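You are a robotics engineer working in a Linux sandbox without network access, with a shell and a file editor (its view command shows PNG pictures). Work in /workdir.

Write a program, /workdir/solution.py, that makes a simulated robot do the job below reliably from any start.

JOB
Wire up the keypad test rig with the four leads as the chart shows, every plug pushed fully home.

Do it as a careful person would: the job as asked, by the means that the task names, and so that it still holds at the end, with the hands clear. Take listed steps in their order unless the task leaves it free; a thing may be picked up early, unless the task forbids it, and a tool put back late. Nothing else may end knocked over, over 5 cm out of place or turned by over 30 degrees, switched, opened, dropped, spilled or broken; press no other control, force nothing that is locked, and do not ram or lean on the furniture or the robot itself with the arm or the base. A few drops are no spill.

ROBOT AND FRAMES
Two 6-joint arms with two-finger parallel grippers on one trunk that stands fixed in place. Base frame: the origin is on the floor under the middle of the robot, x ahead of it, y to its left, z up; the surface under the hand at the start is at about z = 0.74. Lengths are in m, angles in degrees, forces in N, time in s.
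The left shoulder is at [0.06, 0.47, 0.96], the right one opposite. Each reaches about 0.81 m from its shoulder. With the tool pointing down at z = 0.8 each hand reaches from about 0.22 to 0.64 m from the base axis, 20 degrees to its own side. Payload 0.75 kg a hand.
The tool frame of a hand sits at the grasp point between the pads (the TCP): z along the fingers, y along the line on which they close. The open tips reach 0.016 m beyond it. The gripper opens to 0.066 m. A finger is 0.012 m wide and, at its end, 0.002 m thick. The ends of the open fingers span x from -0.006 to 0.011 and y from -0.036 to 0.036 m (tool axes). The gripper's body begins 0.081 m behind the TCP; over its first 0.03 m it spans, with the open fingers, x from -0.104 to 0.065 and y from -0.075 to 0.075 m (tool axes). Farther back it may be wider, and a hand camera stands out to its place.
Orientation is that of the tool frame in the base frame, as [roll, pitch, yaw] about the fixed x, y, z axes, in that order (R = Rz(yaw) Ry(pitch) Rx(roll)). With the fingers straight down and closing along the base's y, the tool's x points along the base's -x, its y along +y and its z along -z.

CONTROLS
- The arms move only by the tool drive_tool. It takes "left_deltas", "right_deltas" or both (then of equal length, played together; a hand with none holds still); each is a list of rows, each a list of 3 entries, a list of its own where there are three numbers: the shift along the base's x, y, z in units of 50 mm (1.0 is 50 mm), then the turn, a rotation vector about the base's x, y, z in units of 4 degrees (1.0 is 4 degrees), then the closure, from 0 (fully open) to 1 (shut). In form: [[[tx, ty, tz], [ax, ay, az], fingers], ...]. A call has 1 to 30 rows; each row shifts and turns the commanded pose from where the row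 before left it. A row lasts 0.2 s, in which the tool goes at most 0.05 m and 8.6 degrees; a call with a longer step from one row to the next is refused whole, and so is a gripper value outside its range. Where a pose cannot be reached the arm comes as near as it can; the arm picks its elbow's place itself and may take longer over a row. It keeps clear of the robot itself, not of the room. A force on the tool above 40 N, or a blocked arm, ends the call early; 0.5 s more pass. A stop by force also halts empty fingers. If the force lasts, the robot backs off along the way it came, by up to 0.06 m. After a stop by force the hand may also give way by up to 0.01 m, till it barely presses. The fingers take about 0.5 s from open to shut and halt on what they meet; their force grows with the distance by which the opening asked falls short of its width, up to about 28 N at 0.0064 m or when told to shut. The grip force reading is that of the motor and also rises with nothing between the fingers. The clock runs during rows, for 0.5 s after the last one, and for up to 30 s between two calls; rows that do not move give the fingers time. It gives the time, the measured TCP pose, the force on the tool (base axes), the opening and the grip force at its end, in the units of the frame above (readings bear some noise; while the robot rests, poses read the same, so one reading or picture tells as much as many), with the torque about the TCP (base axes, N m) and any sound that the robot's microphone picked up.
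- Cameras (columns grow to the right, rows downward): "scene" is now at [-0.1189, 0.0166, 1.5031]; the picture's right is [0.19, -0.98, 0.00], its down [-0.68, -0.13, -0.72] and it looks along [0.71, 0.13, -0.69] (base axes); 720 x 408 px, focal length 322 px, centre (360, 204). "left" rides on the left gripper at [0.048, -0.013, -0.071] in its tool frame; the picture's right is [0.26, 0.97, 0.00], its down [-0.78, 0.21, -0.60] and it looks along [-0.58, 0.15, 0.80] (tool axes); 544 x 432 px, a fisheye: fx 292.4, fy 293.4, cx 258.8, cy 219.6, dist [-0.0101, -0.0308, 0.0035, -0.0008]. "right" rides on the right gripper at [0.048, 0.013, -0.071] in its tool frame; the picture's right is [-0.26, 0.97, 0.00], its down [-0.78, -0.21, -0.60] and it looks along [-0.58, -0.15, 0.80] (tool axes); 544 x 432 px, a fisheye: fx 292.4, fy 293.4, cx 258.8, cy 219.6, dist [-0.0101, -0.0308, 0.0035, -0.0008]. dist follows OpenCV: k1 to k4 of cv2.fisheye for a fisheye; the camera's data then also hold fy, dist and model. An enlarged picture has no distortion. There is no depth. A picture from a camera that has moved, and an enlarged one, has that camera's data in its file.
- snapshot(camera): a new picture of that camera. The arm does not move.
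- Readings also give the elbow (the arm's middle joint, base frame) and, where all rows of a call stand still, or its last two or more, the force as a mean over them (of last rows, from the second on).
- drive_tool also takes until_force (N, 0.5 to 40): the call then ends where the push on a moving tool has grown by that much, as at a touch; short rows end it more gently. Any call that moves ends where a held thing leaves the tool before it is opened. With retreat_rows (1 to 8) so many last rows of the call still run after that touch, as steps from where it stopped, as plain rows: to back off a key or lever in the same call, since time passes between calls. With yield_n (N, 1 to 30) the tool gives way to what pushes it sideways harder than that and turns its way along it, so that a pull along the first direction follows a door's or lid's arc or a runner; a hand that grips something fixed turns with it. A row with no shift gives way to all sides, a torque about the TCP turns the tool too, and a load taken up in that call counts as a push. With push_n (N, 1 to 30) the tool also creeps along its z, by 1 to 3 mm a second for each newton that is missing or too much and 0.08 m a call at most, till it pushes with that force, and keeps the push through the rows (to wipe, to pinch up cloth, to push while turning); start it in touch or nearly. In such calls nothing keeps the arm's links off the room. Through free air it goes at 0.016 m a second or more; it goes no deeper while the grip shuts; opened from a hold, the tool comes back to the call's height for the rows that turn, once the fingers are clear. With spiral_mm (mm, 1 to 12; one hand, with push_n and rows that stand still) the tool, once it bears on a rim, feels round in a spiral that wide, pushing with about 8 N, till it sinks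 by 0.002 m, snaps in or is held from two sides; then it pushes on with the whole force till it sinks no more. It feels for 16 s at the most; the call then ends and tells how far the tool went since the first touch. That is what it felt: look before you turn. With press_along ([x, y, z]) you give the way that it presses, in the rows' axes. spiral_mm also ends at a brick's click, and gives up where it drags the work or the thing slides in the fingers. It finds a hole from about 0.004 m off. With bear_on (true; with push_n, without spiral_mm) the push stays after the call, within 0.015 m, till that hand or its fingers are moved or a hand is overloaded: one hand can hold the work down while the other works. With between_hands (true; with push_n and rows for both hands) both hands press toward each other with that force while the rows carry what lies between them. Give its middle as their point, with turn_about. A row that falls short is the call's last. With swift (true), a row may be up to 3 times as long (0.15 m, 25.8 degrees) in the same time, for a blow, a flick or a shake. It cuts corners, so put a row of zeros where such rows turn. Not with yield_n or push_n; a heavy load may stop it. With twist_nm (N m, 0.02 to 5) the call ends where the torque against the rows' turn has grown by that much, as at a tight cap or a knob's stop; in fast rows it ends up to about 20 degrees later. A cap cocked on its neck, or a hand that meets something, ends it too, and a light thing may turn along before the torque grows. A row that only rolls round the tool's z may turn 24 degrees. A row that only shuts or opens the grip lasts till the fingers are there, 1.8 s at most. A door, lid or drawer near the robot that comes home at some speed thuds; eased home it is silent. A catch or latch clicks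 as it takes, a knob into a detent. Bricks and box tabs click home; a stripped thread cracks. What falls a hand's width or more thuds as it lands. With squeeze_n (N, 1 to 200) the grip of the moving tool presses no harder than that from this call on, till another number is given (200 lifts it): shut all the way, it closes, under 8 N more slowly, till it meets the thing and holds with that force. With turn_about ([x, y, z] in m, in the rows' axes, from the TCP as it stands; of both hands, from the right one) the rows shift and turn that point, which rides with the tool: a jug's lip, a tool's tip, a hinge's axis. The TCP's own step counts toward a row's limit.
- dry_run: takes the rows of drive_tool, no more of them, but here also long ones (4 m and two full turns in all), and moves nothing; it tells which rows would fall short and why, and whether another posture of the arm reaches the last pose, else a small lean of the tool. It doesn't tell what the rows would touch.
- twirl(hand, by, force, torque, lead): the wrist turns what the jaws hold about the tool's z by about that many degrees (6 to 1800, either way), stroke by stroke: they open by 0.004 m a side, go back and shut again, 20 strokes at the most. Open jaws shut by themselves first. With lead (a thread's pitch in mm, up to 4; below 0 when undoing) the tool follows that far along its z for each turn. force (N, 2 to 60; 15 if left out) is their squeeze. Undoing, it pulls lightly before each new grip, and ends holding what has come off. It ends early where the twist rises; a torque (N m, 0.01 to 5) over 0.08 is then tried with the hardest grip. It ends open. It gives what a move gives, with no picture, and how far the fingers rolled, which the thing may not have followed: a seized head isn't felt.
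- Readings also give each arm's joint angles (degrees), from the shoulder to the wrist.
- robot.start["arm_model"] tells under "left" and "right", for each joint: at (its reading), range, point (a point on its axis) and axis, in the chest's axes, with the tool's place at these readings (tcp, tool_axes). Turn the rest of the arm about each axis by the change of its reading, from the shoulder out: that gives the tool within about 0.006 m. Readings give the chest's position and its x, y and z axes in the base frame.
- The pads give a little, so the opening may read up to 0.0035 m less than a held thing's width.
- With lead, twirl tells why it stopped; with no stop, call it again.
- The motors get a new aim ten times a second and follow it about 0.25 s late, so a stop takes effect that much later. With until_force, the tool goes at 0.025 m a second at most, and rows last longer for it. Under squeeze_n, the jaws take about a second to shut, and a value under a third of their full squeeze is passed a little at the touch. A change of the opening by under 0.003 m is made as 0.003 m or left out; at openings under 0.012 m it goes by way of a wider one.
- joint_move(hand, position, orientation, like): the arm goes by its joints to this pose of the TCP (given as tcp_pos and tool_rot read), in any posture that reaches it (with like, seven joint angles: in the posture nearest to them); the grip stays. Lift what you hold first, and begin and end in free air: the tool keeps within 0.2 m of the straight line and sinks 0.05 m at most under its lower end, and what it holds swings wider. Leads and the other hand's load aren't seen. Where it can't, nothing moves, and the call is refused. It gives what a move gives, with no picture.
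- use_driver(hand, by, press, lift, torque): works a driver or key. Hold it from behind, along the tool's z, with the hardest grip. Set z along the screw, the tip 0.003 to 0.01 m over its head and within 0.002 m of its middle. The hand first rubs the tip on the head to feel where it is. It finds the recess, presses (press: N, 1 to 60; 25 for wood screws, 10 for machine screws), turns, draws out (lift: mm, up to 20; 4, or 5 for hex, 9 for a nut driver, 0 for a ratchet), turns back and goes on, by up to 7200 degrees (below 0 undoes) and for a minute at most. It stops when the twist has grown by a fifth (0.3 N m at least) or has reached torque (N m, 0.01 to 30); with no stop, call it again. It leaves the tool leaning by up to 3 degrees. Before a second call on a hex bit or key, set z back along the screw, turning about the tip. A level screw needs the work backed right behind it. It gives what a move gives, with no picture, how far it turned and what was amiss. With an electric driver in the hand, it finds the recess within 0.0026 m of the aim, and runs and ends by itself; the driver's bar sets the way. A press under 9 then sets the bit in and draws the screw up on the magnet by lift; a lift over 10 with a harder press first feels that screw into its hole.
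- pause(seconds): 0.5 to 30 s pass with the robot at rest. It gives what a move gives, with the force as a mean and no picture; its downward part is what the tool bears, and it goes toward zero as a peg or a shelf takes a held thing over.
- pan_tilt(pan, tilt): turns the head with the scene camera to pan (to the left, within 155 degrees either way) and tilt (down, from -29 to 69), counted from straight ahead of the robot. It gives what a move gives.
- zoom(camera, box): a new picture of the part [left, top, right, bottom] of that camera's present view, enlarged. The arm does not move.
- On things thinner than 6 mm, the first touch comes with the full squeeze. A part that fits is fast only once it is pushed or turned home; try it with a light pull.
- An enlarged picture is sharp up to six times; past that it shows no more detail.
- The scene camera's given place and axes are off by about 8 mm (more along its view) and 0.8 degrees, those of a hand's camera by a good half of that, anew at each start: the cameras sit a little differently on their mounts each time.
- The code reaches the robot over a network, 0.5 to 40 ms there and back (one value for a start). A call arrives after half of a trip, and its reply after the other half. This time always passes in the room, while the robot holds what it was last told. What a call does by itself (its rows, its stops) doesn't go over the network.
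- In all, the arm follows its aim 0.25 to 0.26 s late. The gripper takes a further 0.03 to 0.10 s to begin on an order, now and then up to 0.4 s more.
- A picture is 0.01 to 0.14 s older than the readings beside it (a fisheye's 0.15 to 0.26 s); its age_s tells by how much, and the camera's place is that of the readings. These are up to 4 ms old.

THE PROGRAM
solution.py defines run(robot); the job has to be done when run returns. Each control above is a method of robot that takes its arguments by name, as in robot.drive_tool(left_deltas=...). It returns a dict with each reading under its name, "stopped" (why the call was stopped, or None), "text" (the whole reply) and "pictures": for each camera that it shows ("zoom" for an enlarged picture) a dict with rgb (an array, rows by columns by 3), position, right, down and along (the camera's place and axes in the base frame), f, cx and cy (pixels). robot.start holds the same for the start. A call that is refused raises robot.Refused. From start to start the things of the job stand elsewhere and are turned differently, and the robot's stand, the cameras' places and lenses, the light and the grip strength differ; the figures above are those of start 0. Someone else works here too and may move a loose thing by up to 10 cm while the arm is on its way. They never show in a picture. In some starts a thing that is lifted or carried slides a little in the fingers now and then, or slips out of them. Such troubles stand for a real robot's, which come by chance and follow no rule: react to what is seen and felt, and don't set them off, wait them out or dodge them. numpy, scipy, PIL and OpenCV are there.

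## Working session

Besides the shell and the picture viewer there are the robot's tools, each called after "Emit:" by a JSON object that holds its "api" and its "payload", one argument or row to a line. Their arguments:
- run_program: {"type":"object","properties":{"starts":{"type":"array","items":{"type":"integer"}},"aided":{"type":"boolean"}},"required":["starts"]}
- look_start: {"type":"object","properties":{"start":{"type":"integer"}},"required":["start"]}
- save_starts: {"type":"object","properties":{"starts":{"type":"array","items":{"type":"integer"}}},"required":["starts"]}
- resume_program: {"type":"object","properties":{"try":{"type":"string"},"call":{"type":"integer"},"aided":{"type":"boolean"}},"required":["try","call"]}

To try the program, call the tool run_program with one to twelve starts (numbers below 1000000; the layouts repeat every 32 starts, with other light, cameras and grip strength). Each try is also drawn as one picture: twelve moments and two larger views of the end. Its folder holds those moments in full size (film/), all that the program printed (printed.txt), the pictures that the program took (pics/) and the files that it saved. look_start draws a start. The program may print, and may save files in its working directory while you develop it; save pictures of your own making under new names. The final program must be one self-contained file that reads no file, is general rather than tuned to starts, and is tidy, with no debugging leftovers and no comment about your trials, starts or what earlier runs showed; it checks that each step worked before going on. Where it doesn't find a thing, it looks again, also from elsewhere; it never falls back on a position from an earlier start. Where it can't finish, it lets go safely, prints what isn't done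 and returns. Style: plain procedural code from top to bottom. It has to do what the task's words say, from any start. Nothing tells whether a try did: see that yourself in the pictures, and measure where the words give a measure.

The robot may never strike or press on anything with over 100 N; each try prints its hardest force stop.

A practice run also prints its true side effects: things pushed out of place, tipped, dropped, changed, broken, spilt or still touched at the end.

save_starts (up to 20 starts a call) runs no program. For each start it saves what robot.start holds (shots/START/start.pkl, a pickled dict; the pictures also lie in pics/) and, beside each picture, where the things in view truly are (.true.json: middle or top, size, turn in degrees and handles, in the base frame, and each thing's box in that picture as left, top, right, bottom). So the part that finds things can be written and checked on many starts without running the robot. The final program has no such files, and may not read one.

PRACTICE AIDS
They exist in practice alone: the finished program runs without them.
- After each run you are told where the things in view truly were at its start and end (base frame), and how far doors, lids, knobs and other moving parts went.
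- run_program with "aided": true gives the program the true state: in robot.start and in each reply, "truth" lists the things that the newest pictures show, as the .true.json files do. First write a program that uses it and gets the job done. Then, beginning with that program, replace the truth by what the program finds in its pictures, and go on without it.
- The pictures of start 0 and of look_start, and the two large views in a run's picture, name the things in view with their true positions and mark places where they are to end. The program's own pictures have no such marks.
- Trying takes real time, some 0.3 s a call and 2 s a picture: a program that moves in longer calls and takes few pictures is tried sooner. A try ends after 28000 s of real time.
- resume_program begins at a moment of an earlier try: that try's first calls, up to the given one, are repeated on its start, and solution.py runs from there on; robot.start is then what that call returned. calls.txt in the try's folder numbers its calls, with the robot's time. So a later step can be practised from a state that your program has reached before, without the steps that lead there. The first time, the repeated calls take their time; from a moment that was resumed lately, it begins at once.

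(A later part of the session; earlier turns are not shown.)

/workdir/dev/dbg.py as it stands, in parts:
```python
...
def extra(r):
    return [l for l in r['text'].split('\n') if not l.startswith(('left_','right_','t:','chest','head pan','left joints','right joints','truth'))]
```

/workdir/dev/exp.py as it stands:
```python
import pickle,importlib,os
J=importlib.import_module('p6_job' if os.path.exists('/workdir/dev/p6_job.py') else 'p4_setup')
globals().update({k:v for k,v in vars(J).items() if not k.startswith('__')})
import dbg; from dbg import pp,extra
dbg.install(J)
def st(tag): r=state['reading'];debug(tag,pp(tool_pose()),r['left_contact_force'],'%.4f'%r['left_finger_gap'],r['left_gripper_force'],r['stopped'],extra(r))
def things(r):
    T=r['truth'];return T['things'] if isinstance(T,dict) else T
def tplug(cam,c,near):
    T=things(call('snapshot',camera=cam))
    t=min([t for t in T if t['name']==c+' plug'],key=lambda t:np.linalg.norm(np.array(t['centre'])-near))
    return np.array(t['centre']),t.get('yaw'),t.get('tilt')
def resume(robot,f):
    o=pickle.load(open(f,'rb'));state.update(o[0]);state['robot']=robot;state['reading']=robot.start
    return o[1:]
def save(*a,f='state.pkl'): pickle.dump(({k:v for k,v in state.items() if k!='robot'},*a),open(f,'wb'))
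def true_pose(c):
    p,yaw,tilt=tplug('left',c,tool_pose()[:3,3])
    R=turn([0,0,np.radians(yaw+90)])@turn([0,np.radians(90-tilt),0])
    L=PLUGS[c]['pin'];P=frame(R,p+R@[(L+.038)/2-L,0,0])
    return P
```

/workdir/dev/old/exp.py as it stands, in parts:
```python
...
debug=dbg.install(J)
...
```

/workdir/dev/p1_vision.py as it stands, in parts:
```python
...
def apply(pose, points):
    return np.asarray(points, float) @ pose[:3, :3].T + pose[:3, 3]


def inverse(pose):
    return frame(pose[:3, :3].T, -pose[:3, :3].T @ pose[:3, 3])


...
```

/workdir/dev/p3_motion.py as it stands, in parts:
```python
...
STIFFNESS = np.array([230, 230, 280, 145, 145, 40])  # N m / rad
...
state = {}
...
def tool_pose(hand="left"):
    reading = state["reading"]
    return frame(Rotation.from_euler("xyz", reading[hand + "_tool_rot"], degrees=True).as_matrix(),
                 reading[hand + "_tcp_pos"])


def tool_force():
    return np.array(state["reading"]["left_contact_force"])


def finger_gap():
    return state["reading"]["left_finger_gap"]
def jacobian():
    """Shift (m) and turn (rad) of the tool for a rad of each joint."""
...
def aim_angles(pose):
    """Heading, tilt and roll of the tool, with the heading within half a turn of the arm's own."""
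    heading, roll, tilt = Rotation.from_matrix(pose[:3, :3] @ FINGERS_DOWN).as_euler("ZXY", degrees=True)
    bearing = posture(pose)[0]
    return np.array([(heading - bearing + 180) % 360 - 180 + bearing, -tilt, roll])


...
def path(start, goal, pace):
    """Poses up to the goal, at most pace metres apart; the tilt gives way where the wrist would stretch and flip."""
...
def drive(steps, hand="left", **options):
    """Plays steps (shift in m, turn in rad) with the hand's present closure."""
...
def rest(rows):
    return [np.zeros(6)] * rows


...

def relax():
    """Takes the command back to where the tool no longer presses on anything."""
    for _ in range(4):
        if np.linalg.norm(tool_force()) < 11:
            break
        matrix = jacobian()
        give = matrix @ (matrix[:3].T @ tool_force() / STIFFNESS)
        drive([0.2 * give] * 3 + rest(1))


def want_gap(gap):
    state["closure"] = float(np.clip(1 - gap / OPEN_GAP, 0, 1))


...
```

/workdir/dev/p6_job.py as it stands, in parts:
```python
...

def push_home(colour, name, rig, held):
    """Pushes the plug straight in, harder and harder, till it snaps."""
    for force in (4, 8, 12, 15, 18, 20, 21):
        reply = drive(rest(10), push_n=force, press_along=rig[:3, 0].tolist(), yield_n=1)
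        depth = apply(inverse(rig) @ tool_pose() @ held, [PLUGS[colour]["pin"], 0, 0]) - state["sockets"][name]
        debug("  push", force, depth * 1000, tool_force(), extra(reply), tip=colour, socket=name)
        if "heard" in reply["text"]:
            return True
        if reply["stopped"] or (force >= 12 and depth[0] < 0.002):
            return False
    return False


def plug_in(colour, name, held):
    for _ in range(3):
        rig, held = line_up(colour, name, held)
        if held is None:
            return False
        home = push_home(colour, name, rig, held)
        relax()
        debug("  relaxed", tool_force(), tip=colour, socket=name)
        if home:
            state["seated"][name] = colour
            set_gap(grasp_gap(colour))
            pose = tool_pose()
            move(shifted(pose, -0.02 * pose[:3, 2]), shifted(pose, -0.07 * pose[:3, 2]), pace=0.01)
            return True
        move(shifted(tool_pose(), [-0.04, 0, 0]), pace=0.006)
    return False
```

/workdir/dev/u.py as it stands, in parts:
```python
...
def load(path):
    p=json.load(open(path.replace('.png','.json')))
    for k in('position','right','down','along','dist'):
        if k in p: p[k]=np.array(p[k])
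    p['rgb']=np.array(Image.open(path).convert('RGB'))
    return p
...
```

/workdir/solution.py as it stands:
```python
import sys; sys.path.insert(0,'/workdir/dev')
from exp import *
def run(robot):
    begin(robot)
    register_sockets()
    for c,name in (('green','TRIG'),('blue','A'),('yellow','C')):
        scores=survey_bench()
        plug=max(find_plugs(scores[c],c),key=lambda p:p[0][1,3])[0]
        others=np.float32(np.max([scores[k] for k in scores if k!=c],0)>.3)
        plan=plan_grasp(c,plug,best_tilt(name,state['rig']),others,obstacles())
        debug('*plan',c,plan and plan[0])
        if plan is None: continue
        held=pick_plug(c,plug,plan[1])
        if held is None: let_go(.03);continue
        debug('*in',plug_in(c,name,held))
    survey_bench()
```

```bash
cd /workdir/runs/023_start0; grep -v ' reg \| plug ' log.txt | cut -c1-190 | sed -n 4,140p
```

```text
 [ 0.07  0.04  0.06  0.02  0.02  0.   -0.   -0.03  0.   -0.06]]
  41.4 #017 survey call 46
  41.4  *plan green 0.00
  48.3    off [ 0.67 -5.35  5.07] mm [ 0.48 -0.94  0.17] deg
  49.5    off [-1.91  1.7  -0.64] mm [-0.9  -1.41 -0.78] deg
  50.4    off [-2.32  0.45 -0.16] mm [-1.23  1.26  0.58] deg
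  55.7    down [-0.08  0.27  1.4 ] mm [-0.31 -0.12 -0.05] deg [-1.5 -0.3  9.2]
  57.0    shut 0.0108 [-1.8  1.2  5.1]
  59.1    held [-0.    0.19 -0.01] mm [ 0.   -1.51 -0.26] deg
  65.2    held [ 0.63  0.31 -0.26] mm [ 0.   -2.51 -0.22] deg
  65.2    socket 0.85 [1.06 0.31]
  65.2    miss [32.27  0.8   1.  ] [-46.27 171.18  -1.19] mm [-0.06 -0.84  0.19] deg TRUE [-34.52  -1.    -0.91   0.    88.  ]
  66.4    held [ 0.89  0.36 -0.42] mm [ 0.01 -2.71 -0.3 ] deg
  66.4    socket 0.85 [ 0.4  -0.17]
  66.4    miss [26.48  1.35  0.06] [-40.48 170.72  -0.16] mm [-0.25 -0.45 -0.17] deg TRUE [-29.54  -1.    -0.36   0.    87.  ]
  67.6    held [ 1.02  0.38 -0.48] mm [ 0.01 -2.95 -0.4 ] deg
  67.6    socket 0.84 [ 0.73 -0.18]
  67.6    miss [18.85  1.29  0.02] [-32.85 170.74  -0.02] mm [ 0.12 -0.08 -0.03] deg TRUE [-22.56  -2.    -0.81   0.    86.  ]
  68.6    swung [18.21  0.44 -0.04] [-32.7, 27.3]
  69.7    held [ 1.01  0.36 -0.48] mm [ 0.01 -2.86 -0.43] deg
  69.7    socket 0.88 [0.42 0.11]
  69.7    miss [14.23  0.6   0.44] [-28.23 171.44  -0.42] mm [ 0.12  0.01 -0.06] deg TRUE [-17.56  -1.    -0.81   0.    86.  ]
  70.7    swung [12.95 -0.77  0.53] [-32.1, 28.4]
  71.8    held [ 1.13  0.36 -0.53] mm [ 0.02 -2.98 -0.53] deg
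  71.8    socket 0.84 [ 0.91 -0.15]
  71.8    miss [ 8.06 -0.55 -0.1 ] [-22.05 172.49   0.11] mm [ 0.59 -0.01  0.34] deg TRUE [-11.56   0.     0.19   0.    86.  ]
  72.8    swung [ 7.45 -0.18  0.62] [-31.7, 28.6]
  73.9    held [ 1.28  0.38 -0.6 ] mm [ 0.02 -3.19 -0.6 ] deg
  73.9    socket 0.82 [-0.29  0.05]
  73.9    miss [3.98 1.39 0.  ] [-17.98 170.6   -0.06] mm [ 0.5  -0.32  0.13] deg TRUE [-8.56 -2.    0.19  0.   86.  ]
  74.9    swung [ 3.1  -0.32  0.06] [-31.2, 28.8]
  77.4    push 4 [ 8.19  1.89 -1.13] [-11.8   7.1   4.3] [] TRUE [ 4.44  0.    0.19  0.   86.  ]
  79.9    push 8 [10.89  2.42 -1.77] [-18.6   9.5   5.4] [] TRUE [ 6.44  0.    0.19  0.   86.  ]
  82.5    push 12 [11.1   2.8  -2.11] [-23.6  11.1   4. ] [] TRUE [ 6.44  0.    0.19  0.   86.  ]
  85.0    push 15 [12.82  3.08 -2.94] [-23.8   8.8   4. ] [] TRUE [ 8.46  0.   -0.36  0.   87.  ]
  87.5    push 18 [18.59  4.02 -5.46] [-28.5  10.4   4.9] ['heard: snap'] TRUE [13.5  0.   0.   0.  90. ]
  90.1    relaxed [-9.7  1.4  2.2] TRUE [13.5  0.   0.   0.  90. ]
  93.8  *in True
  96.7 #028 survey call 95
  96.7  *plan blue 0.00
 103.8    off [ 4.7  -3.9   0.96] mm [ 0.31 -0.66 -0.06] deg
 105.0    off [-2.35  0.54  1.36] mm [ 0.29  1.   -0.18] deg
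 106.0    off [ 1.1   0.9  -1.13] mm [ 1.11 -1.38  0.  ] deg
 111.3    down [-0.01 -1.97  1.64] mm [-0.23 -0.09  0.21] deg [-1.5  0.9  8.1]
 112.7    shut 0.0154 [-0.4 -0.1  6.3]
 114.6    held [-1.45  0.45  1.83] mm [ 2.95 -1.37  0.76] deg
 121.0    held [-2.02  0.25  1.95] mm [ 2.73 -0.73  0.88] deg
 121.0    socket 0.85 [1.98 0.99]
 121.0    miss [33.44  1.38 -0.69] [-46.44 326.55   0.87] mm [-0.32  0.49  0.31] deg TRUE [-34.01  -1.56   0.45   1.    91.  ]
 122.2    held [-2.09  0.26  1.96] mm [ 2.8  -0.53  0.97] deg
 122.2    socket 0.82 [ 0.41 -0.25]
 122.2    miss [27.24  0.87  1.24] [-40.24 327.18  -1.07] mm [ 0.26  0.48 -0.26] deg TRUE [-28.    -1.    -1.55   0.    91.  ]
 123.6    held [-2.04  0.27  1.96] mm [ 2.82 -0.6   0.95] deg
 123.6    socket 0.81 [ 0.94 -0.4 ]
 123.6    miss [18.52  1.42 -0.55] [-31.52 326.55   0.59] mm [-0.15 -0.08  0.12] deg TRUE [-19.02  -1.56   0.89   1.    92.  ]
 124.6    swung [17.24 -1.99 -1.13] [-24.9, 6.7]
 125.7    held [-2.01  0.27  1.92] mm [ 2.72 -0.62  0.94] deg
 125.7    socket 0.74 [ 0.04 -0.29]
 125.7    miss [15.24 -1.74 -0.21] [-28.24 329.6    0.19] mm [-0.06 -0.4   0.6 ] deg TRUE [-16.02   1.44   0.89   1.    92.  ]
 126.7    swung [15.43 -0.62 -0.18] [-21.6, 6.9]
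 127.8    held [-2.04  0.28  1.93] mm [ 2.78 -0.54  1.02] deg
 127.8    socket 0.78 [0.87 0.03]
 127.8    miss [ 8.7   1.8  -0.26] [-21.7  326.16   0.34] mm [-0.19  0.07  0.18] deg TRUE [-9.02 -2.    0.89  0.   92.  ]
 128.8    swung [ 8.09 -0.31  0.48] [-20.0, 8.5]
 129.9    held [-2.03  0.27  1.94] mm [ 2.75 -0.59  0.99] deg
 129.9    socket 0.75 [ 0.32 -0.3 ]
 129.9    miss [4.19 0.48 0.09] [-17.19 327.39   0.05] mm [0.15 0.33 0.53] deg TRUE [-5.02 -0.56  0.89  1.   92.  ]
 130.9    swung [3.51 0.41 0.33] [-18.7, 8.9]
 133.4    push 4 [ 4.07  1.14 -1.42] [-12.6   0.6   3.9] [] TRUE [ 2.98  0.44 -0.11  1.   92.  ]
 135.9    push 8 [ 5.41  1.45 -1.84] [-18.7   4.1   5.3] [] TRUE [ 3.99  0.44  0.45  1.   91.  ]
 138.4    push 12 [ 8.91  2.35 -2.22] [-23.3   4.5   8.3] [] TRUE [ 7.    0.45  0.    1.   90.  ]
 141.0    push 15 [ 9.45  2.95 -2.97] [-31.    5.5   8. ] [] TRUE [ 8.    0.45  0.    1.   90.  ]
 143.5    push 18 [ 9.63  3.21 -3.26] [-32.2   4.7   6.5] [] TRUE [ 8.    0.45  0.    1.   90.  ]
 146.0    push 20 [10.04  3.4  -3.82] [-37.4   6.    7.5] [] TRUE [ 8.    0.45  0.    1.   90.  ]
 148.6    push 21 [10.29  3.51 -3.94] [-34.    4.8   4.6] [] TRUE [ 8.  0.  0.  0. 90.]
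 151.2    relaxed [-8.2  1.8  2.4] TRUE [ 8.  0.  0.  0. 90.]
 153.0  STOP stopped in row 7 (left hand): the force on the tool passed its limit at 40 N (the readings are from after the stop); the commanded pose is now the measured one
 156.4    held [-0.02  0.4  -1.23] mm [1.46 6.39 0.23] deg
 156.4    socket 0.83 [1.12 1.08]
 156.4    miss [33.51  1.7   6.25] [-46.41 326.53  -4.62] mm [-1.37  6.95 -1.05] deg TRUE [-34.14  -2.    -6.67   0.    84.  ]
 157.6    held [-0.33  0.36 -1.09] mm [1.25 6.72 0.32] deg
 157.6    socket 0.73 [-1.26 -0.82]
 157.6    miss [25.68 -4.51  2.59] [-38.61 332.47  -1.14] mm [-0.03  6.12  0.17] deg TRUE [-26.1    4.44  -3.22   1.    85.  ]
 158.8    held [-0.31  0.41 -1.1 ] mm [1.23 6.73 0.33] deg
 158.8    socket 0.78 [ 0.64 -0.36]
 158.8    miss [20.36  0.08  4.44] [-33.28 327.87  -2.96] mm [-0.13  6.23  0.22] deg TRUE [-21.1   -0.56  -4.22   1.    85.  ]
 159.8    swung [13.36  0.29 -0.59] [-66.6, 6.4]
 160.9    held [-0.56  0.37 -0.98] mm [1.16 6.99 0.39] deg
 160.9    socket 0.74 [-0.75 -0.35]
 160.9    miss [13.37 -0.29 -1.07] [-26.33 328.3    2.13] mm [ 0.11  4.39 -0.06] deg TRUE [-13.04   0.44   0.67   1.    87.  ]
 161.9    swung [13.95  0.18 -0.23] [-64.0, 6.4]
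 163.0    held [-0.42  0.42 -1.07] mm [1.27 6.8  0.47] deg
 163.0    socket 0.80 [1.05 0.35]
 163.0    miss [8.74 2.88 0.4 ] [-21.69 325.16   0.73] mm [-0.04  4.69 -0.16] deg TRUE [-9.03 -3.   -0.33  0.   87.  ]
 164.0    swung [ 7.76 -0.42  0.29] [-60.6, 7.3]
 165.1    held [-0.25  0.37 -1.14] mm [1.19 6.55 0.27] deg
 165.1    socket 0.78 [ 0.35 -0.39]
 165.1    miss [4.69 0.73 0.48] [-17.66 327.22   0.54] mm [0.52 4.24 0.24] deg TRUE [-5.04 -0.56 -0.33  1.   87.  ]
 166.1    swung [ 3.2   0.49 -0.62] [-60.6, 7.4]
 168.6    push 4 [ 0.46 -1.59 -1.94] [-12.    1.4   5.6] ['stops so far: 1, the hardest at 40 N'] TRUE [-1.04 -1.56 -1.33  1.   87.  ]
 171.1    push 8 [ 0.82 -0.77 -4.31] [-21.4   3.6   7.6] ['stops so far: 1, the hardest at 40 N'] TRUE [-1.07 -1.56 -3.78  1.   86.  ]
 173.7    push 12 [ 1.07 -0.03 -4.43] [-21.1   4.2   4.6] ['stops so far: 1, the hardest at 40 N'] TRUE [-1.1  -1.56 -4.22  1.   85.  ]
 175.0    relaxed [-6.4  1.2  1.6] TRUE [-1.1  -1.56 -4.22  1.   85.  ]
 180.7    held [-0.44  0.41 -1.03] mm [0.8  6.64 0.3 ] deg
 180.7    socket 0.83 [-0.1   0.57]
 180.7    miss [36.09  0.82  4.51] [-48.98 327.19  -2.76] mm [-0.39  7.44 -0.03] deg TRUE [-36.14  -1.56  -4.67   1.    84.  ]
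 182.1    held [-0.32  0.45 -1.09] mm [0.86 6.61 0.37] deg
 182.1    socket 0.81 [ 0.57 -0.37]
 182.1    miss [27.2   0.68  4.62] [-40.11 327.31  -3.02] mm [-0.07  6.8   0.02] deg TRUE [-28.14  -0.56  -4.67   1.    84.  ]
 183.3    held [-0.19  0.4  -1.15] mm [0.8  6.51 0.23] deg
 183.3    socket 0.81 [0.03 0.15]
 183.3    miss [20.07 -0.47  3.73] [-33.   328.59  -2.31] mm [ 0.28  5.99 -0.54] deg TRUE [-21.1    0.    -3.22   0.    85.  ]
 184.3    swung [15.31 -0.67  0.42] [-61.3, 7.1]
 185.4    held [-0.47  0.48 -1.02] mm [0.95 6.77 0.54] deg
 185.4    socket 0.77 [ 0.07 -0.36]
 185.4    miss [12.88 -0.43 -0.65] [-25.83 328.45   1.77] mm [ 0.41  4.65 -0.1 ] deg TRUE [-13.03   0.     0.67   0.    87.  ]
 186.4    swung [12.61 -0.56 -0.24] [-60.7, 7.1]
 187.5    held [-0.33  0.42 -1.08] mm [0.51 6.39 0.34] deg
 187.5    socket 0.79 [ 0.31 -0.4 ]
 187.5    miss [ 8.73  0.83 -0.45] [-21.69 327.23   1.48] mm [-0.11  4.27 -0.25] deg TRUE [-9.03 -1.    0.67  0.   87.  ]
 188.5    swung [9.06 0.78 0.71] [-55.1, 7.3]
 189.6    held [-0.13  0.3  -1.15] mm [ 0.46  5.65 -0.19] deg
 189.6    socket 0.82 [0.48 0.07]
 189.6    miss [4.74 1.48 0.81] [-17.71 326.68   0.17] mm [-0.13  4.03 -0.67] deg TRUE [-6.06 -2.   -0.78  0.   86.  ]
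 190.6    swung [3.25 0.29 0.28] [-51.4, 7.7]
 193.1    push 4 [ 5.05  1.23 -0.44] [-10.7   1.2   5.4] ['stops so far: 1, the hardest at 40 N'] TRUE [ 3.94  0.    0.22  0.   86.  ]
 195.6    push 8 [ 7.5   2.25 -0.68] [-20.6   3.    7.4] ['stops so far: 1, the hardest at 40 N'] TRUE [ 5.9   0.44 -0.22  1.   85.  ]
 198.1    push 12 [ 7.8   2.74 -0.78] [-22.5   3.9   5.4] ['stops so far: 1, the hardest at 40 N'] TRUE [ 5.86  0.44 -0.67  1.   84.  ]
 200.7    push 15 [ 8.57  3.66 -1.68] [-29.7   5.9   8.9] ['stops so far: 1, the hardest at 40 N'] TRUE [ 5.86 -0.56 -0.67  1.   84.  ]
 203.2    push 18 [ 8.78  4.13 -1.81] [-34.1   6.7   6. ] ['stops so far: 1, the hardest at 40 N'] TRUE [ 5.86  0.44 -0.67  1.   84.  ]
 205.7    push 20 [ 8.98  4.48 -2.48] [-37.2   7.4   7.2] ['stops so far: 1, the hardest at 40 N'] TRUE [ 5.86  0.44 -0.67  1.   84.  ]
 208.2    push 21 [ 9.56  4.8  -3.09] [-33.1   6.5   5.5] ['stops so far: 1, the hardest at 40 N'] TRUE [ 6.9   0.   -0.22  0.   85.  ]
 209.6    relaxed [-10.6   0.4   1.4] TRUE [ 6.9   0.44 -0.22  1.   85.  ]
 211.7  *in False
 214.4 #051 survey call 207
 214.4  *plan yellow 1.00
 221.4    off [ 3.89 -0.55 -0.15] mm [1.27 0.01 0.09] deg
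```

```bash
cd /workdir/runs; for r in 015_start0 016_start0 017_start0 018_start0; do echo == $r; tail -n +5 $r/solution.py; cut -c1-170 $r/printed.txt | paste - - | cut -c1-240 | tail -14; done; grep -n ' 130.9 \| 74.9 ' 023_start0/calls.txt; ls 023_start0/k*; grep -v ' reg \| plug ' 023_start0/log.txt | cut -c1-190 | tail -22
```

```text
== 015_start0
    h='left';c='blue'
    T=true_pose(h,c)
    W=tool_pose(h)@held@inverse(T)   # true -> read
    sock=np.array([.5255,.3932,.7852])
    def tip(): return (apply(inverse(W)@tool_pose(h)@held,[.013,0,0])-sock)*1000
    def go(p,**k): move(h,W@frame(np.eye(3),sock+p-[.013,0,0])@inverse(held),**k)
    for dy,dz in ((2.5,0),(-2.5,0),(0,4),(0,-4),(4,3),(-4,-3),(0,0)):
        o=np.array([0,dy,dz])/1000
        print('== offset',dy,dz)
        go(o+[-.03,0,0],pace=.01)
        for b in (.02,.012,.007,.004): go(o+[-b,0,0],pace=.004);print('  read tip',tip())
        true_pose(h,c)
        drive(h,rest(12),push_n=5,press_along=[1,0,0]);st(h,'push');print('  read tip',tip());T=true_pose(h,c)
        t=state['reading']['t']
        drive(h,rest(3),push_n=10,press_along=[1,0,0],spiral_mm=5);st(h,'spiral %.1f'%(state['reading']['t']-t));print('  read tip',tip());true_pose(h,c)
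        P=tool_pose(h);move(h,shifted(P,[-.03,0,0]),pace=.005)
 162.7  spiral 15.6 [513.5 385.6 792.5] mm [179.2  22.7 175.4] deg [-0.6, -0.5, -0.7] 0.0150 27.70 stopped in row 3 (left hand): it sank and bears again, or is held from 	  read tip [ 17.67   5.02 -10.06]
   true tip [522.89 393.76 800.39] yaw -1.0 tilt 147	== offset -4 -3
  read tip [-24.7   -6.88   0.99]	  read tip [-11.83  -5.98  -3.79]
  read tip [-7.13 -3.95 -2.45]	  read tip [-4.19 -2.73 -4.2 ]
   true tip [498.97 390.   803.52] yaw 0.0 tilt 152	 173.9  push [514.3 378.6 792.1] mm [179.7  27.  175.7] deg [-18.7, 2.7, 6.4] 0.0150 27.60 None []
  read tip [19.87 -1.97 -8.07]	   true tip [522.36 388.   800.3 ] yaw 0.0 tilt 151
 183.5  spiral 9.6 [515.9 379.  790. ] mm [178.7  23.4 175.5] deg [-1.4, 0.6, 0.4] 0.0150 28.40 stopped in row 3 (left hand): it sank and bears again, or is held from two	  read tip [ 20.6   -1.14 -12.22]
   true tip [522.58 387.   798.72] yaw 0.0 tilt 153	== offset 0 0
  read tip [-25.46  -3.53   2.08]	  read tip [-11.73  -0.2    1.62]
  read tip [-7.83  1.04 -1.01]	  read tip [-3.74 -0.22  0.08]
   true tip [496.55 392.   808.64] yaw 0.0 tilt 158	 195.1  push [515.6 380.8 796.4] mm [179.9  27.  175.8] deg [-19.2, 2.7, 8.3] 0.0150 27.90 None []
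  read tip [21.13  0.29 -3.8 ]	   true tip [520.96 390.   805.47] yaw 0.0 tilt 157
 211.8  spiral 16.7 [517.3 381.4 802.4] mm [178.3  21.3 175.8] deg [-17.5, -2.2, -15.9] 0.0150 27.60 None ['the left tool went since the first touch: [0.0012, -0.0015, 0.	  read tip [21.6  1.7 -1. ]
   true tip [522.18 388.   810.92] yaw 0.0 tilt 154	
== 016_start0
    log=[]
    keep=lambda r:{k:v for k,v in r.items() if k not in('pictures','text')}
    for h,p in (('left',[.44,.30,.90]),('right',[.44,-.11,.90])):
        move(h,frame(aim(0,25),p))
        log.append((h,None,keep(state['reading'])))
        for ax in range(6):
            for s in [1]*7+[-1]*10+[1]*3:
                d=np.zeros(6);d[ax]=s*(.004 if ax<3 else np.radians(1.2))
                drive(h,[(d[:3],d[3:])]+rest(2));log.append((h,d,keep(state['reading'])))
        move(h,PARKED[h])
    pickle.dump((robot.start['arm_model'],log),open('log.pkl','wb'))
== 017_start0
    h='left';c='blue';log=[]
    keep=lambda r:{k:v for k,v in r.items() if k not in('pictures','text')}
    log.append((h,None,keep(state['reading'])))
    for ax,amp,n in ((0,.003,7),(1,.003,6),(1,-.003,6),(2,.003,5),(2,-.003,5),(4,-.008,6)):
        for s in [1]*n+[-1]*n:
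            d=np.zeros(6);d[ax]=s*amp
            drive(h,[(d[:3],d[3:])]+rest(3));log.append((h,d,keep(state['reading'])))
            if state['reading']['stopped']: print(state['reading']['stopped'])
    pickle.dump(log,open('log.pkl','wb'))
    true_pose(h,c)
    for i in range(6):
        drive(h,[([-.004,0,0],[0,0,0])]+rest(3));st(h,'pull');true_pose(h,c)
stopped in row 2 (left hand): the force on the tool passed its limit at 40 N (the readings are from after the stop); the commanded pose is now the measured one	   true tip [513.48 392.56 780.89] yaw -1.0 tilt 92
 143.6  pull [485.3 385.7 791.5] mm [178.7  21.4 175.2] deg [5.4, -0.6, -4.5] 0.0150 28.30 None ['stops so far: 2, the hardest at 40 N']	   true tip [513.48 393.56 779.89] yaw -1.0 tilt 92
 144.9  pull [482.4 386.5 790.9] mm [178.7  21.4 175.3] deg [9.2, -1.3, -5.4] 0.0150 27.90 None ['stops so far: 2, the hardest at 40 N']	   true tip [510.48 394.56 779.89] yaw -1.0 tilt 92
 146.2  pull [478.8 387.5 791. ] mm [178.7  21.4 175.5] deg [10.4, -0.6, -4.8] 0.0150 28.00 None ['stops so far: 2, the hardest at 40 N']	   true tip [506.48 395.56 779.89] yaw -1.0 tilt 92
 147.6  pull [475.2 388.  791.7] mm [178.7  21.4 175.6] deg [9.7, -0.8, -5.0] 0.0150 28.20 None ['stops so far: 2, the hardest at 40 N']	   true tip [502.48 395.56 780.89] yaw -1.0 tilt 92
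 148.9  pull [470.9 387.6 792.1] mm [178.7  21.4 175.5] deg [10.3, 1.1, -5.4] 0.0150 28.40 None ['stops so far: 2, the hardest at 40 N']	   true tip [498.48 395.56 780.89] yaw -1.0 tilt 92
 150.2  pull [467.2 387.4 792.4] mm [178.7  21.6 175.5] deg [9.9, -0.1, -5.3] 0.0150 27.80 None ['stops so far: 2, the hardest at 40 N']	   true tip [494.48 395.56 780.89] yaw -1.0 tilt 92
== 018_start0
    rig,held=resume(robot,'/workdir/runs/013_start0/state.pkl')
    h='left';c='blue'
    P0=tool_pose(h);total=np.zeros(6)
    for i in range(16):
        M=jacobian(h);C=M@np.diag(1/STIFFNESS)@M.T
        tip=(tool_pose(h)@held)[:3,3]-tool_pose(h)[:3,3]
        w=np.r_[1,0,0,np.cross(tip,[1,0,0])]
        err=difference(tool_pose(h),P0);err[0]=0
        step=C@w*2.5+0.6*err;total+=step
        drive(h,[step]+rest(2));st(h,'push');true_pose(h,c)
        if 'snap' in state['reading']['text'] or state['reading']['stopped']: break
    print(total*1000,C@w*1000)
    rng=np.random.default_rng(0)
    drive(h,[(difference(tool_pose(h),P0)*-1-total)/3]*3+rest(2));st(h,'relaxed');true_pose(h,c)
    set_gap(h,.03);st(h,'open');true_pose(h,c)
    move(h,shifted(tool_pose(h),[-.01,0,.04]));true_pose(h,c)
    P=tool_pose(h)
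    for k in range(10):
        G=shifted(P,rng.normal(0,.002,3));out=[]
        for j in range(3):
            creep(h,G);out.append(difference(tool_pose(h),G)[:3]*1000)
        print(*out,np.degrees(difference(tool_pose(h),G)[3:]))
   true tip [531.48 393.   785.11] yaw 0.0 tilt 88	  54.2  push [500.5 384.2 799.8] mm [-179.8   27.5  176.1] deg [-29.0, 9.2, -0.9] 0.0150 27.80 None []
   true tip [531.48 393.   785.11] yaw 0.0 tilt 88	  55.3  push [500.8 384.5 799.9] mm [-179.8   27.5  176. ] deg [-30.7, 5.8, -1.1] 0.0150 28.40 None []
   true tip [531.48 393.   785.11] yaw 0.0 tilt 88	  56.5  push [502.1 384.6 800.1] mm [179.8  27.9 175.6] deg [-27.4, 6.2, 1.2] 0.0150 28.10 None []
   true tip [532.48 393.   785.11] yaw 0.0 tilt 88	  57.6  push [502.3 384.5 799.9] mm [180.   27.8 175.8] deg [-37.1, 8.1, 1.1] 0.0150 27.70 None []
   true tip [532.48 393.   785.11] yaw 0.0 tilt 88	  58.6  push [501.8 383.6 799.3] mm [-179.8   27.6  175.8] deg [-0.8, 0.2, 0.0] 0.0150 28.10 stopped in row 3 (left hand): the force on the tool passed its limit at 40 N 
   true tip [532.48 393.   785.11] yaw 0.0 tilt 88	[  34.06  -12.46   30.19  -38.45 -109.52  -15.61] [ 0.91 -0.1   0.83 -0.93 -3.1   0.05]
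  60.1  relaxed [499.1 383.5 795.5] mm [179.5  27.1 175. ] deg [13.9, -7.6, 10.0] 0.0150 28.00 None ['stops so far: 1, the hardest at 40 N']	   true tip [530.4  393.56 785.22] yaw -1.0 tilt 95
  61.4  open [477.3 396.2 774.3] mm [178.6  22.2 176.3] deg [-1.3, -1.3, 2.8] 0.0299 0.10 None ['stops so far: 1, the hardest at 40 N']	   true tip [530.4  393.56 785.22] yaw -1.0 tilt 95
   true tip [530.43 393.56 784.78] yaw -1.0 tilt 94	[-0.55  0.34 -0.32] [ 0.15  0.74 -0.02] [ 0.05 -0.06 -0.12] [ 0.   0.  -0.2]
[1.41 0.93 0.72] [-2.49 -0.57 -1.28] [ 1.91 -0.57  0.92] [-0.12 -0.49 -0.04]	[-1.89  0.79 -1.11] [ 2.01 -0.51  1.49] [-1.79  0.19 -1.31] [0.01 0.1  0.  ]
[0.77 0.55 0.98] [-0.83 -0.85 -0.82] [1.17 0.55 0.58] [-0.38 -0.08  0.06]	[-0.25 -0.04 -0.69] [-0.25 -0.44 -0.39] [0.45 0.36 0.21] [ 0.27 -0.12 -0.39]
[-1.06  1.01 -0.23] [ 1.34 -0.39  1.17] [-1.86 -0.59 -1.23] [-0.18  0.11 -0.07]	[-1.28  0.49 -0.96] [ 0.82 -2.61  0.54] [0.32 0.49 0.04] [ 0.09 -0.11  0.14]
[1.43 0.77 0.8 ] [-0.87  0.97 -0.1 ] [ 1.03 -1.43  1.  ] [-0.47 -0.07  0.02]	[ 0.51  0.59 -0.29] [-1.79 -0.01 -0.19] [ 1.81 -0.41  0.51] [ 0.09 -0.01  0.14]
[-0.34  0.68  0.34] [ 1.66 -0.42  0.34] [-2.44 -0.72 -1.56] [-0.27  0.22 -0.01]	
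77:77 74.9 s drive_tool
126:126 130.9 s drive_tool
023_start0/k022.pkl
023_start0/k023.pkl
023_start0/k024.pkl
023_start0/k025.pkl
023_start0/k026.pkl
023_start0/k027.pkl
023_start0/k033.pkl
023_start0/k034.pkl
023_start0/k035.pkl
023_start0/k036.pkl
023_start0/k037.pkl
023_start0/k038.pkl
023_start0/k039.pkl
023_start0/k040.pkl
023_start0/k041.pkl
023_start0/k042.pkl
023_start0/k043.pkl
023_start0/k044.pkl
023_start0/k045.pkl
023_start0/k046.pkl
023_start0/k047.pkl
023_start0/k048.pkl
023_start0/k049.pkl
023_start0/k050.pkl
023_start0/k056.pkl
023_start0/k057.pkl
023_start0/k058.pkl
023_start0/k059.pkl
023_start0/k060.pkl
023_start0/k061.pkl
 241.9    swung [18.44 -0.23  0.03] [-32.4, 17.0]
 243.0    held [ 0.03  0.79 -1.5 ] mm [ 2.75 -1.65  1.51] deg
 243.0    socket 0.79 [ 0.33 -0.35]
 243.0    miss [14.04  1.01 -0.25] [-27.04 222.98   0.27] mm [ 0.19 -0.18  0.12] deg TRUE [-16.    -1.45   1.    -1.    90.  ]
 243.9    swung [14.23 -0.02 -0.19] [-31.2, 17.8]
 245.1    held [-0.02  0.8  -1.46] mm [ 2.75 -1.7   1.51] deg
 245.1    socket 0.79 [0.53 0.13]
 245.1    miss [8.71 0.17 0.2 ] [-21.71 223.81  -0.17] mm [ 0.46 -0.13  0.15] deg TRUE [-10.    -1.45   0.    -1.    90.  ]
 246.0    swung [ 8.51 -0.79  0.48] [-29.9, 18.2]
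 247.2    held [ 0.07  0.79 -1.49] mm [ 2.84 -1.87  1.44] deg
 247.2    socket 0.83 [ 0.64 -0.56]
 247.2    miss [ 3.2   0.04 -0.33] [-16.2  223.95   0.32] mm [ 0.55 -0.29  0.09] deg TRUE [-5.   -0.45  1.   -1.   90.  ]
 248.1    swung [ 2.89  0.02 -0.42] [-28.7, 18.5]
 250.7    push 4 [ 5.47  1.65 -0.92] [-11.8   4.2   4.6] ['stops so far: 1, the hardest at 40 N'] TRUE [ 3.   -0.45  0.   -1.   90.  ]
 253.2    push 8 [ 9.3   2.3  -1.22] [-16.4   6.9   4.8] ['stops so far: 1, the hardest at 40 N'] TRUE [ 6.99 -0.44 -0.45 -1.   89.  ]
 255.7    push 12 [10.87  2.94 -1.89] [-25.9   9.2   6.6] ['stops so far: 1, the hardest at 40 N'] TRUE [ 7.98 -0.44  0.11 -1.   88.  ]
 258.2    push 15 [11.18  3.39 -2.06] [-29.8  10.4   7.2] ['stops so far: 1, the hardest at 40 N'] TRUE [ 7.98 -0.44  0.11 -1.   88.  ]
 260.8    push 18 [11.49  3.69 -1.87] [-32.    9.9   4.5] ['stops so far: 1, the hardest at 40 N'] TRUE [ 8.96 -0.44 -0.33 -1.   87.  ]
 263.3    push 20 [15.62  4.15 -2.73] [-30.3   8.1   6.3] ['heard: snap', 'stops so far: 1, the hardest at 40 N'] TRUE [12.98 -0.44  0.11 -1.   88.  ]
 265.9    relaxed [-5.6 -0.9  3.4] TRUE [11.98 -0.44  0.11 -1.   88.  ]
 269.8  *in True
 272.5 #062 survey call 258
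```

```bash
cd /workdir; cat > solution.py <<'E'
import sys; sys.path.insert(0,'/workdir/dev')
from exp import *
def run(robot):
    resume(robot,'/workdir/runs/023_start0/s028.pkl')
    (picture, rig, name, colour, held, camera, gap),_=pickle.load(open('/workdir/runs/023_start0/k038.pkl','rb'))
    want_gap(0)
    def push(f,step,n=4):
        r=drive([np.array(step)/n]*n+rest(6),push_n=f,press_along=rig[:3,0].tolist(),yield_n=1)
        depth = apply(inverse(rig) @ tool_pose() @ held, [PLUGS[colour]["pin"], 0, 0]) - state["sockets"][name]
        debug('*p',f,np.array(step)*1000,depth*1000,aim_angles(tool_pose()),tool_force(),r['left_moment'],extra(r),tip=colour,socket=name)
        return 'heard' in r['text']
    z=np.zeros(6);d=np.radians(1)
    push(4,z);push(10,z);push(15,z)
    for s in ([0,0,0,0,-d,0],)*4+([0,.002,0,0,0,0],)*2+([0,0,.003,0,0,0],)*2+([0,0,0,0,0,d],[0,0,0,0,0,-d],[0,0,0,0,0,-d],[0,0,0,0,0,-d]):
        if push(15,s): break
E
```

```text
(no output)
```

Emit:
{"api": "resume_program", "payload": {
  "try": "runs/023_start0",
  "call": 126,
  "aided": true
}}

```text
start 0: the program ran to its end; ended at 146 s after 12 calls; force stops 0; side effects: tr blue lead a is still touched; picture: runs/024_start0/film.png
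truly, at the start (base frame, m): red lead middle [0.485, 0.048, 0.743]; red plug middle [0.476, 0.23, 0.746], turned 3.0 degrees; red plug middle [0.493, -0.133, 0.746], turned -177.0 degrees; yellow lead middle [0.424, 0.209, 0.743]; yellow plug middle [0.448, 0.446, 0.746], turned -6.0 degrees; yellow plug middle [0.4, -0.028, 0.746], turned 175.0 degrees; green lead middle [0.333, 0.155, 0.743]; green plug middle [0.33, 0.394, 0.746], turned 1.0 degrees; green plug middle [0.336, -0.084, 0.746], turned -179.0 degrees; blue lead middle [0.388, 0.122, 0.742]; blue plug middle [0.386, 0.395, 0.746], turned 0.0 degrees; blue plug middle [0.39, -0.151, 0.746], turned -179.0 degrees
truly, at the end (base frame, m): red lead middle [0.485, 0.048, 0.743]; red plug middle [0.476, 0.23, 0.746], turned 3.0 degrees; red plug middle [0.493, -0.133, 0.746], turned -177.0 degrees; yellow lead middle [0.424, 0.209, 0.743]; yellow plug middle [0.448, 0.446, 0.746], turned -6.0 degrees; yellow plug middle [0.4, -0.028, 0.746], turned 175.0 degrees; green lead middle [0.359, 0.127, 0.752]; green plug middle [0.513, 0.237, 0.785], turned -91.0 degrees; green plug middle [0.335, -0.091, 0.746], turned -176.0 degrees; blue lead middle [0.397, 0.188, 0.75]; blue plug middle [0.513, 0.393, 0.785], turned -90.0 degrees; blue plug middle [0.388, -0.08, 0.746], turned -174.0 degrees; top frame middle [0.46, -0.442, 0.761], turned -90.0 degrees; green membrane middle [0.46, -0.53, 0.757], turned -90.0 degrees; parts rest middle [0.46, -0.53, 0.748], turned -90.0 degrees; blue dome sheet middle [0.46, -0.618, 0.759], turned -90.0 degrees
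 133.4  *p 4 [0. 0. 0. 0. 0. 0.] [ 3.95  1.15 -1.76] [-3.84 27.21 -1.25] [-12.9   0.8   3.8] [-0.02, -0.14, 0.02] [] TRUE [ 2.98  0.44 -0.11  1.   92.  ]
 135.9  *p 10 [0. 0. 0. 0. 0. 0.] [ 5.16  2.18 -2.6 ] [-3.78 26.   -0.99] [-24.7   3.7   7.9] [0.05, -0.23, 0.05] [] TRUE [ 3.99  0.44 -0.55  1.   91.  ]
 138.4  *p 15 [0. 0. 0. 0. 0. 0.] [ 6.14  2.57 -2.97] [-3.78 24.9  -0.82] [-28.2   4.2   4.9] [0.07, -0.08, 0.08] [] TRUE [ 4.99  0.44  0.45  1.   91.  ]
 141.0  *p 15 [  0.     0.     0.     0.   -17.45   0.  ] [ 9.52  2.92 -2.89] [-3.67 24.8  -0.36] [-21.    4.6   2.6] [0.02, -0.01, -0.06] [] TRUE [ 7.99  0.44  0.45  1.   91.  ]
 143.5  *p 15 [  0.     0.     0.     0.   -17.45   0.  ] [12.23  3.39 -3.02] [-3.74 25.   -0.09] [-24.2   4.3   3.1] [0.18, 0.48, -0.04] [] TRUE [10.99  0.44  0.45  1.   91.  ]
 146.0  *p 15 [  0.     0.     0.     0.   -17.45   0.  ] [14.51  3.43 -3.01] [-3.81 25.4   0.18] [-26.1   3.5   4.5] [0.06, 0.25, 0.0] ['heard: snap'] TRUE [13.    0.    0.45  0.   91.  ]
```

```bash
cd /workdir/dev; python - <<'E'
s=open('p6_job.py').read()
a=s.index("def push_home");b=s.index("def plug_in")
s=s[:a]+'''def push_home(colour, name, rig, held):
    """Pushes the plug in, harder and harder, till it snaps. The rows make up for the arm's give and rock it a little."""
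    axis, matrix = rig[:3, 0], jacobian()
    lever = tool_pose()[:3, :3] @ held[:3, 3]
    give = matrix @ (matrix.T @ np.r_[axis, np.cross(lever, axis)] / STIFFNESS)
    give[:3] -= axis * (give[:3] @ axis)
    phases = np.linspace(0, 2 * np.pi, 9)
    swings = np.radians(1.2) * np.diff(np.sin(phases))
    rocking = [np.r_[0, 0, 0, swing * rig[:3, about]] for about in (1, 2) for swing in swings]
    earlier = 2
    for force in (3, 7, 10, 13, 15, 17, 19, 20, 20):
        steps = rest(4) + [give * (force - earlier) / 4] * 4 + (rocking if force > 7 else rest(2))
        reply = drive(steps, push_n=force, press_along=axis.tolist(), yield_n=1)
        earlier = force
        depth = apply(inverse(rig) @ tool_pose() @ held, [PLUGS[colour]["pin"], 0, 0]) - state["sockets"][name]
        debug("* push", force, depth * 1000, tool_force(), reply["left_moment"], extra(reply), tip=colour, socket=name)
        if "heard" in reply["text"]:
            return True
        if reply["stopped"] or (force >= 7 and depth[0] < 0.002):
            return False
    return False


'''+s[b:]
open('p6_job.py','w').write(s)
E
grep -n ' 190.6 \| 248.1 ' ../runs/023_start0/calls.txt
cd /workdir; cat > solution.py <<'E'
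import sys; sys.path.insert(0,'/workdir/dev')
from exp import *
def run(robot):
    resume(robot,'/workdir/runs/023_start0/s028.pkl')
    k={130.9:38,190.6:50,248.1:61,74.9:27}[round(robot.start['t'],1)]
    (picture, rig, name, colour, held, camera, gap),_=pickle.load(open('/workdir/runs/023_start0/k%03d.pkl'%k,'rb'))
    want_gap(0)
    push_home(colour,name,rig,held)
    relax();debug('*relaxed',tool_force(),state['reading']['left_moment'],tip=colour,socket=name)
E
```

```text
187:187 190.6 s drive_tool
238:238 248.1 s drive_tool
```

Emit:
{"api": "resume_program", "payload": {
  "try": "runs/023_start0",
  "call": 126,
  "aided": true
}}

```text
start 0: the program ran to its end; ended at 145 s after 9 calls; force stops 1, the hardest at 40 N; side effects: tr blue lead a is still touched; picture: runs/025_start0/film.png
truly, at the start (base frame, m): red lead middle [0.485, 0.048, 0.743]; red plug middle [0.476, 0.23, 0.746], turned 3.0 degrees; red plug middle [0.493, -0.133, 0.746], turned -177.0 degrees; yellow lead middle [0.424, 0.209, 0.743]; yellow plug middle [0.448, 0.446, 0.746], turned -6.0 degrees; yellow plug middle [0.4, -0.028, 0.746], turned 175.0 degrees; green lead middle [0.333, 0.155, 0.743]; green plug middle [0.33, 0.394, 0.746], turned 1.0 degrees; green plug middle [0.336, -0.084, 0.746], turned -179.0 degrees; blue lead middle [0.388, 0.122, 0.742]; blue plug middle [0.386, 0.395, 0.746], turned 0.0 degrees; blue plug middle [0.39, -0.151, 0.746], turned -179.0 degrees
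truly, at the end (base frame, m): red lead middle [0.485, 0.048, 0.743]; red plug middle [0.476, 0.23, 0.746], turned 3.0 degrees; red plug middle [0.493, -0.133, 0.746], turned -177.0 degrees; yellow lead middle [0.424, 0.209, 0.743]; yellow plug middle [0.448, 0.446, 0.746], turned -6.0 degrees; yellow plug middle [0.4, -0.028, 0.746], turned 175.0 degrees; green lead middle [0.359, 0.127, 0.752]; green plug middle [0.513, 0.237, 0.785], turned -91.0 degrees; green plug middle [0.335, -0.091, 0.746], turned -176.0 degrees; blue lead middle [0.397, 0.189, 0.75]; blue plug middle [0.513, 0.393, 0.784], turned -90.0 degrees; blue plug middle [0.388, -0.08, 0.746], turned -174.0 degrees; top frame middle [0.46, -0.442, 0.761], turned -90.0 degrees; green membrane middle [0.46, -0.53, 0.757], turned -90.0 degrees; parts rest middle [0.46, -0.53, 0.748], turned -90.0 degrees; blue dome sheet middle [0.46, -0.618, 0.759], turned -90.0 degrees
 133.4  * push 3 [ 3.81  1.01 -1.48] [-10.2   1.5   4.6] [-0.02, 0.04, 0.05] [] TRUE [ 2.99  0.44 -0.55  1.   91.  ]
 135.9  * push 7 [ 5.15  2.07 -2.67] [-27.2   4.1   9. ] [0.12, -0.23, 0.07] [] TRUE [ 3.98  0.44 -0.11  1.   92.  ]
 141.3  * push 10 [ 8.6   2.7  -3.17] [-24.6   3.2   4.5] [0.35, 0.63, 0.05] [] TRUE [ 6.99  0.44 -0.55  1.   91.  ]
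 145.2  * push 13 [14.49  2.87 -3.56] [ 3.3 -1.   3.8] [0.09, 0.23, 0.03] ['heard: snap', 'stops so far: 1, the hardest at 40 N', 'stopped in row 17 (left hand): the force on the tool passed its limit at 40 N (the readings are from after the stop); the commanded pose is now the measured one'] TRUE [13.    0.   -0.55  0.   91.  ]
 145.2  *relaxed [ 3.3 -1.   3.8] [0.09, 0.23, 0.03] TRUE [13.    0.   -0.55  0.   91.  ]
```

```bash
cd /workdir/dev; python - <<'E'
s=open('p3_motion.py').read()
a=s.index("def relax");b=s.index("def want_gap")
s=s[:a]+'''def tool_load():
    """The force and the torque that the motors put on the tool, friction included."""
    return -np.r_[state["reading"]["left_contact_force"], state["reading"]["left_moment"]]


def press(load, share):
    """Winds the soft joints a share of the way from the present load to this one."""
    matrix = jacobian()
    step = share * matrix @ (matrix.T @ (load - tool_load()) / STIFFNESS)
    rows = int(np.linalg.norm(step[:3]) / 0.004) + 1
    return drive([step / rows] * rows + rest(2))


def relax():
    """Takes the command back to where the tool no longer presses on anything."""
    for _ in range(4):
        if np.linalg.norm(tool_load()[:3]) > 7:
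            press(np.zeros(6), 0.7)


'''+s[b:]
s=s.replace('''def tool_force():
    return np.array(state["reading"]["left_contact_force"])


''','''def tool_force(): return np.array(state["reading"]["left_contact_force"])  # DEV
''')
open('p3_motion.py','w').write(s)
s=open('p6_job.py').read()
a=s.index("def push_home");b=s.index("def plug_in")
s=s[:a]+'''def push_home(colour, name, rig, held):
    """Pushes the plug in along its axis, harder and harder and rocking it a little, till it snaps."""
    axis = rig[:3, 0]
    drive(rest(10), push_n=3, press_along=axis.tolist(), yield_n=1)
    friction = tool_load()
    friction[:3] -= axis * (friction[:3] @ axis)
    friction[3:] = 0
    thrust = np.r_[axis, np.cross(tool_pose()[:3, :3] @ held[:3, 3], axis)]
    rocking = itertools.cycle([(-0.2, 0), (-0.4, 0), (-0.2, 0.2), (0, 0), (-0.2, -0.2)])
    for force in np.minimum(np.arange(17, 80, 3), 33):
        reply = press(friction + force * thrust + np.r_[0, 0, 0, rig[:3, 1:3] @ next(rocking)], 1.0)
        depth = apply(inverse(rig) @ tool_pose() @ held, [PLUGS[colour]["pin"], 0, 0]) - state["sockets"][name]
        debug("* push", force, depth * 1000, tool_force(), reply["left_moment"], extra(reply)[:1], tip=colour, socket=name)
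        if "heard" in reply["text"]:
            return True
        if reply["stopped"] or (force >= 20 and depth[0] < 0.002):
            return False
    return False


'''+s[b:]
open('p6_job.py','w').write(s)
E
```

```text
(no output)
```

Emit:
{"api": "resume_program", "payload": {
  "try": "runs/023_start0",
  "call": 126,
  "aided": true
}}

```text
start 0: the program ran to its end; ended at 155 s after 32 calls; force stops 0; side effects: tr blue lead a is still touched; picture: runs/026_start0/film.png
truly, at the start (base frame, m): red lead middle [0.485, 0.048, 0.743]; red plug middle [0.476, 0.23, 0.746], turned 3.0 degrees; red plug middle [0.493, -0.133, 0.746], turned -177.0 degrees; yellow lead middle [0.424, 0.209, 0.743]; yellow plug middle [0.448, 0.446, 0.746], turned -6.0 degrees; yellow plug middle [0.4, -0.028, 0.746], turned 175.0 degrees; green lead middle [0.333, 0.155, 0.743]; green plug middle [0.33, 0.394, 0.746], turned 1.0 degrees; green plug middle [0.336, -0.084, 0.746], turned -179.0 degrees; blue lead middle [0.388, 0.122, 0.742]; blue plug middle [0.386, 0.395, 0.746], turned 0.0 degrees; blue plug middle [0.39, -0.151, 0.746], turned -179.0 degrees
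truly, at the end (base frame, m): red lead middle [0.485, 0.048, 0.743]; red plug middle [0.476, 0.23, 0.746], turned 3.0 degrees; red plug middle [0.493, -0.133, 0.746], turned -177.0 degrees; yellow lead middle [0.424, 0.209, 0.743]; yellow plug middle [0.448, 0.446, 0.746], turned -6.0 degrees; yellow plug middle [0.4, -0.028, 0.746], turned 175.0 degrees; green lead middle [0.359, 0.127, 0.752]; green plug middle [0.513, 0.237, 0.785], turned -91.0 degrees; green plug middle [0.335, -0.091, 0.746], turned -176.0 degrees; blue lead middle [0.398, 0.191, 0.75]; blue plug middle [0.512, 0.394, 0.785], turned -91.0 degrees; blue plug middle [0.388, -0.078, 0.746], turned -174.0 degrees; top frame middle [0.46, -0.442, 0.761], turned -90.0 degrees; green membrane middle [0.46, -0.53, 0.757], turned -90.0 degrees; parts rest middle [0.46, -0.53, 0.748], turned -90.0 degrees; blue dome sheet middle [0.46, -0.618, 0.759], turned -90.0 degrees
 135.1  * push 17 [ 4.7   1.51 -1.48] [-15.5   2.6  -0.8] [0.01, -0.02, 0.01] [] TRUE [ 3.98  0.44 -0.11  1.   92.  ]
 136.4  * push 20 [ 5.83  1.71 -1.57] [-15.1   3.    1.8] [0.25, 0.59, 0.05] [] TRUE [ 4.98  0.44 -0.11  1.   92.  ]
 137.8  * push 23 [ 6.2   2.26 -1.6 ] [-22.    1.8   2.2] [0.4, 0.51, 0.08] [] TRUE [ 4.98  0.44 -0.11  1.   92.  ]
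 138.9  * push 26 [ 6.52  2.17 -1.11] [-25.2   5.    0.3] [0.21, 0.35, -0.08] [] TRUE [ 5.98  0.   -0.11  0.   92.  ]
 140.0  * push 29 [ 7.51  2.23 -1.16] [-23.6   4.2   1.4] [0.34, 0.81, 0.04] [] TRUE [ 6.98  0.   -0.11  0.   92.  ]
 141.3  * push 32 [ 7.95  2.72 -1.35] [-35.9   3.4   1.7] [0.18, 0.13, -0.02] [] TRUE [ 6.99 -0.44 -0.55 -1.   91.  ]
 142.5  * push 33 [ 8.16  2.91 -1.31] [-31.2   4.5   3.6] [0.23, 0.45, -0.04] [] TRUE [ 6.99 -0.44 -0.55 -1.   91.  ]
 143.8  * push 33 [ 8.37  2.84 -1.12] [-35.6   4.4  -1.2] [0.11, 0.2, -0.05] [] TRUE [ 6.99 -0.44  0.45 -1.   91.  ]
 145.1  * push 33 [ 9.1   3.22 -0.74] [-23.1   1.    2.5] [0.4, 1.05, 0.06] [] TRUE [ 7.99 -0.44  0.45 -1.   91.  ]
 146.7  * push 33 [ 9.35  3.35 -0.92] [-37.6   4.    0.5] [0.1, 0.12, -0.01] [] TRUE [ 7.99 -0.44  0.45 -1.   91.  ]
 148.0  * push 33 [11.03  3.19 -0.33] [-27.3   0.7  -1.2] [0.43, 0.81, 0.12] [] TRUE [ 9.98  0.11  0.   -2.   90.  ]
 149.1  * push 33 [11.52  3.11 -0.45] [-32.2   4.6   3.2] [0.24, 0.46, 0.05] [] TRUE [ 9.98  0.11  0.   -2.   90.  ]
 150.3  * push 33 [11.83  3.14 -0.46] [-37.4   2.7  -0.1] [0.1, 0.15, 0.05] [] TRUE [10.98  0.11  0.   -2.   90.  ]
 151.6  * push 33 [13.58  3.37 -0.09] [-24.5   2.7   0.6] [0.16, 0.61, -0.02] ['heard: snap'] TRUE [11.98  0.11  0.   -2.   90.  ]
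 155.0  *relaxed [-3.2 -5.1 -0.2] [0.08, 0.19, 0.13] TRUE [12.    0.55  0.   -1.   90.  ]
```

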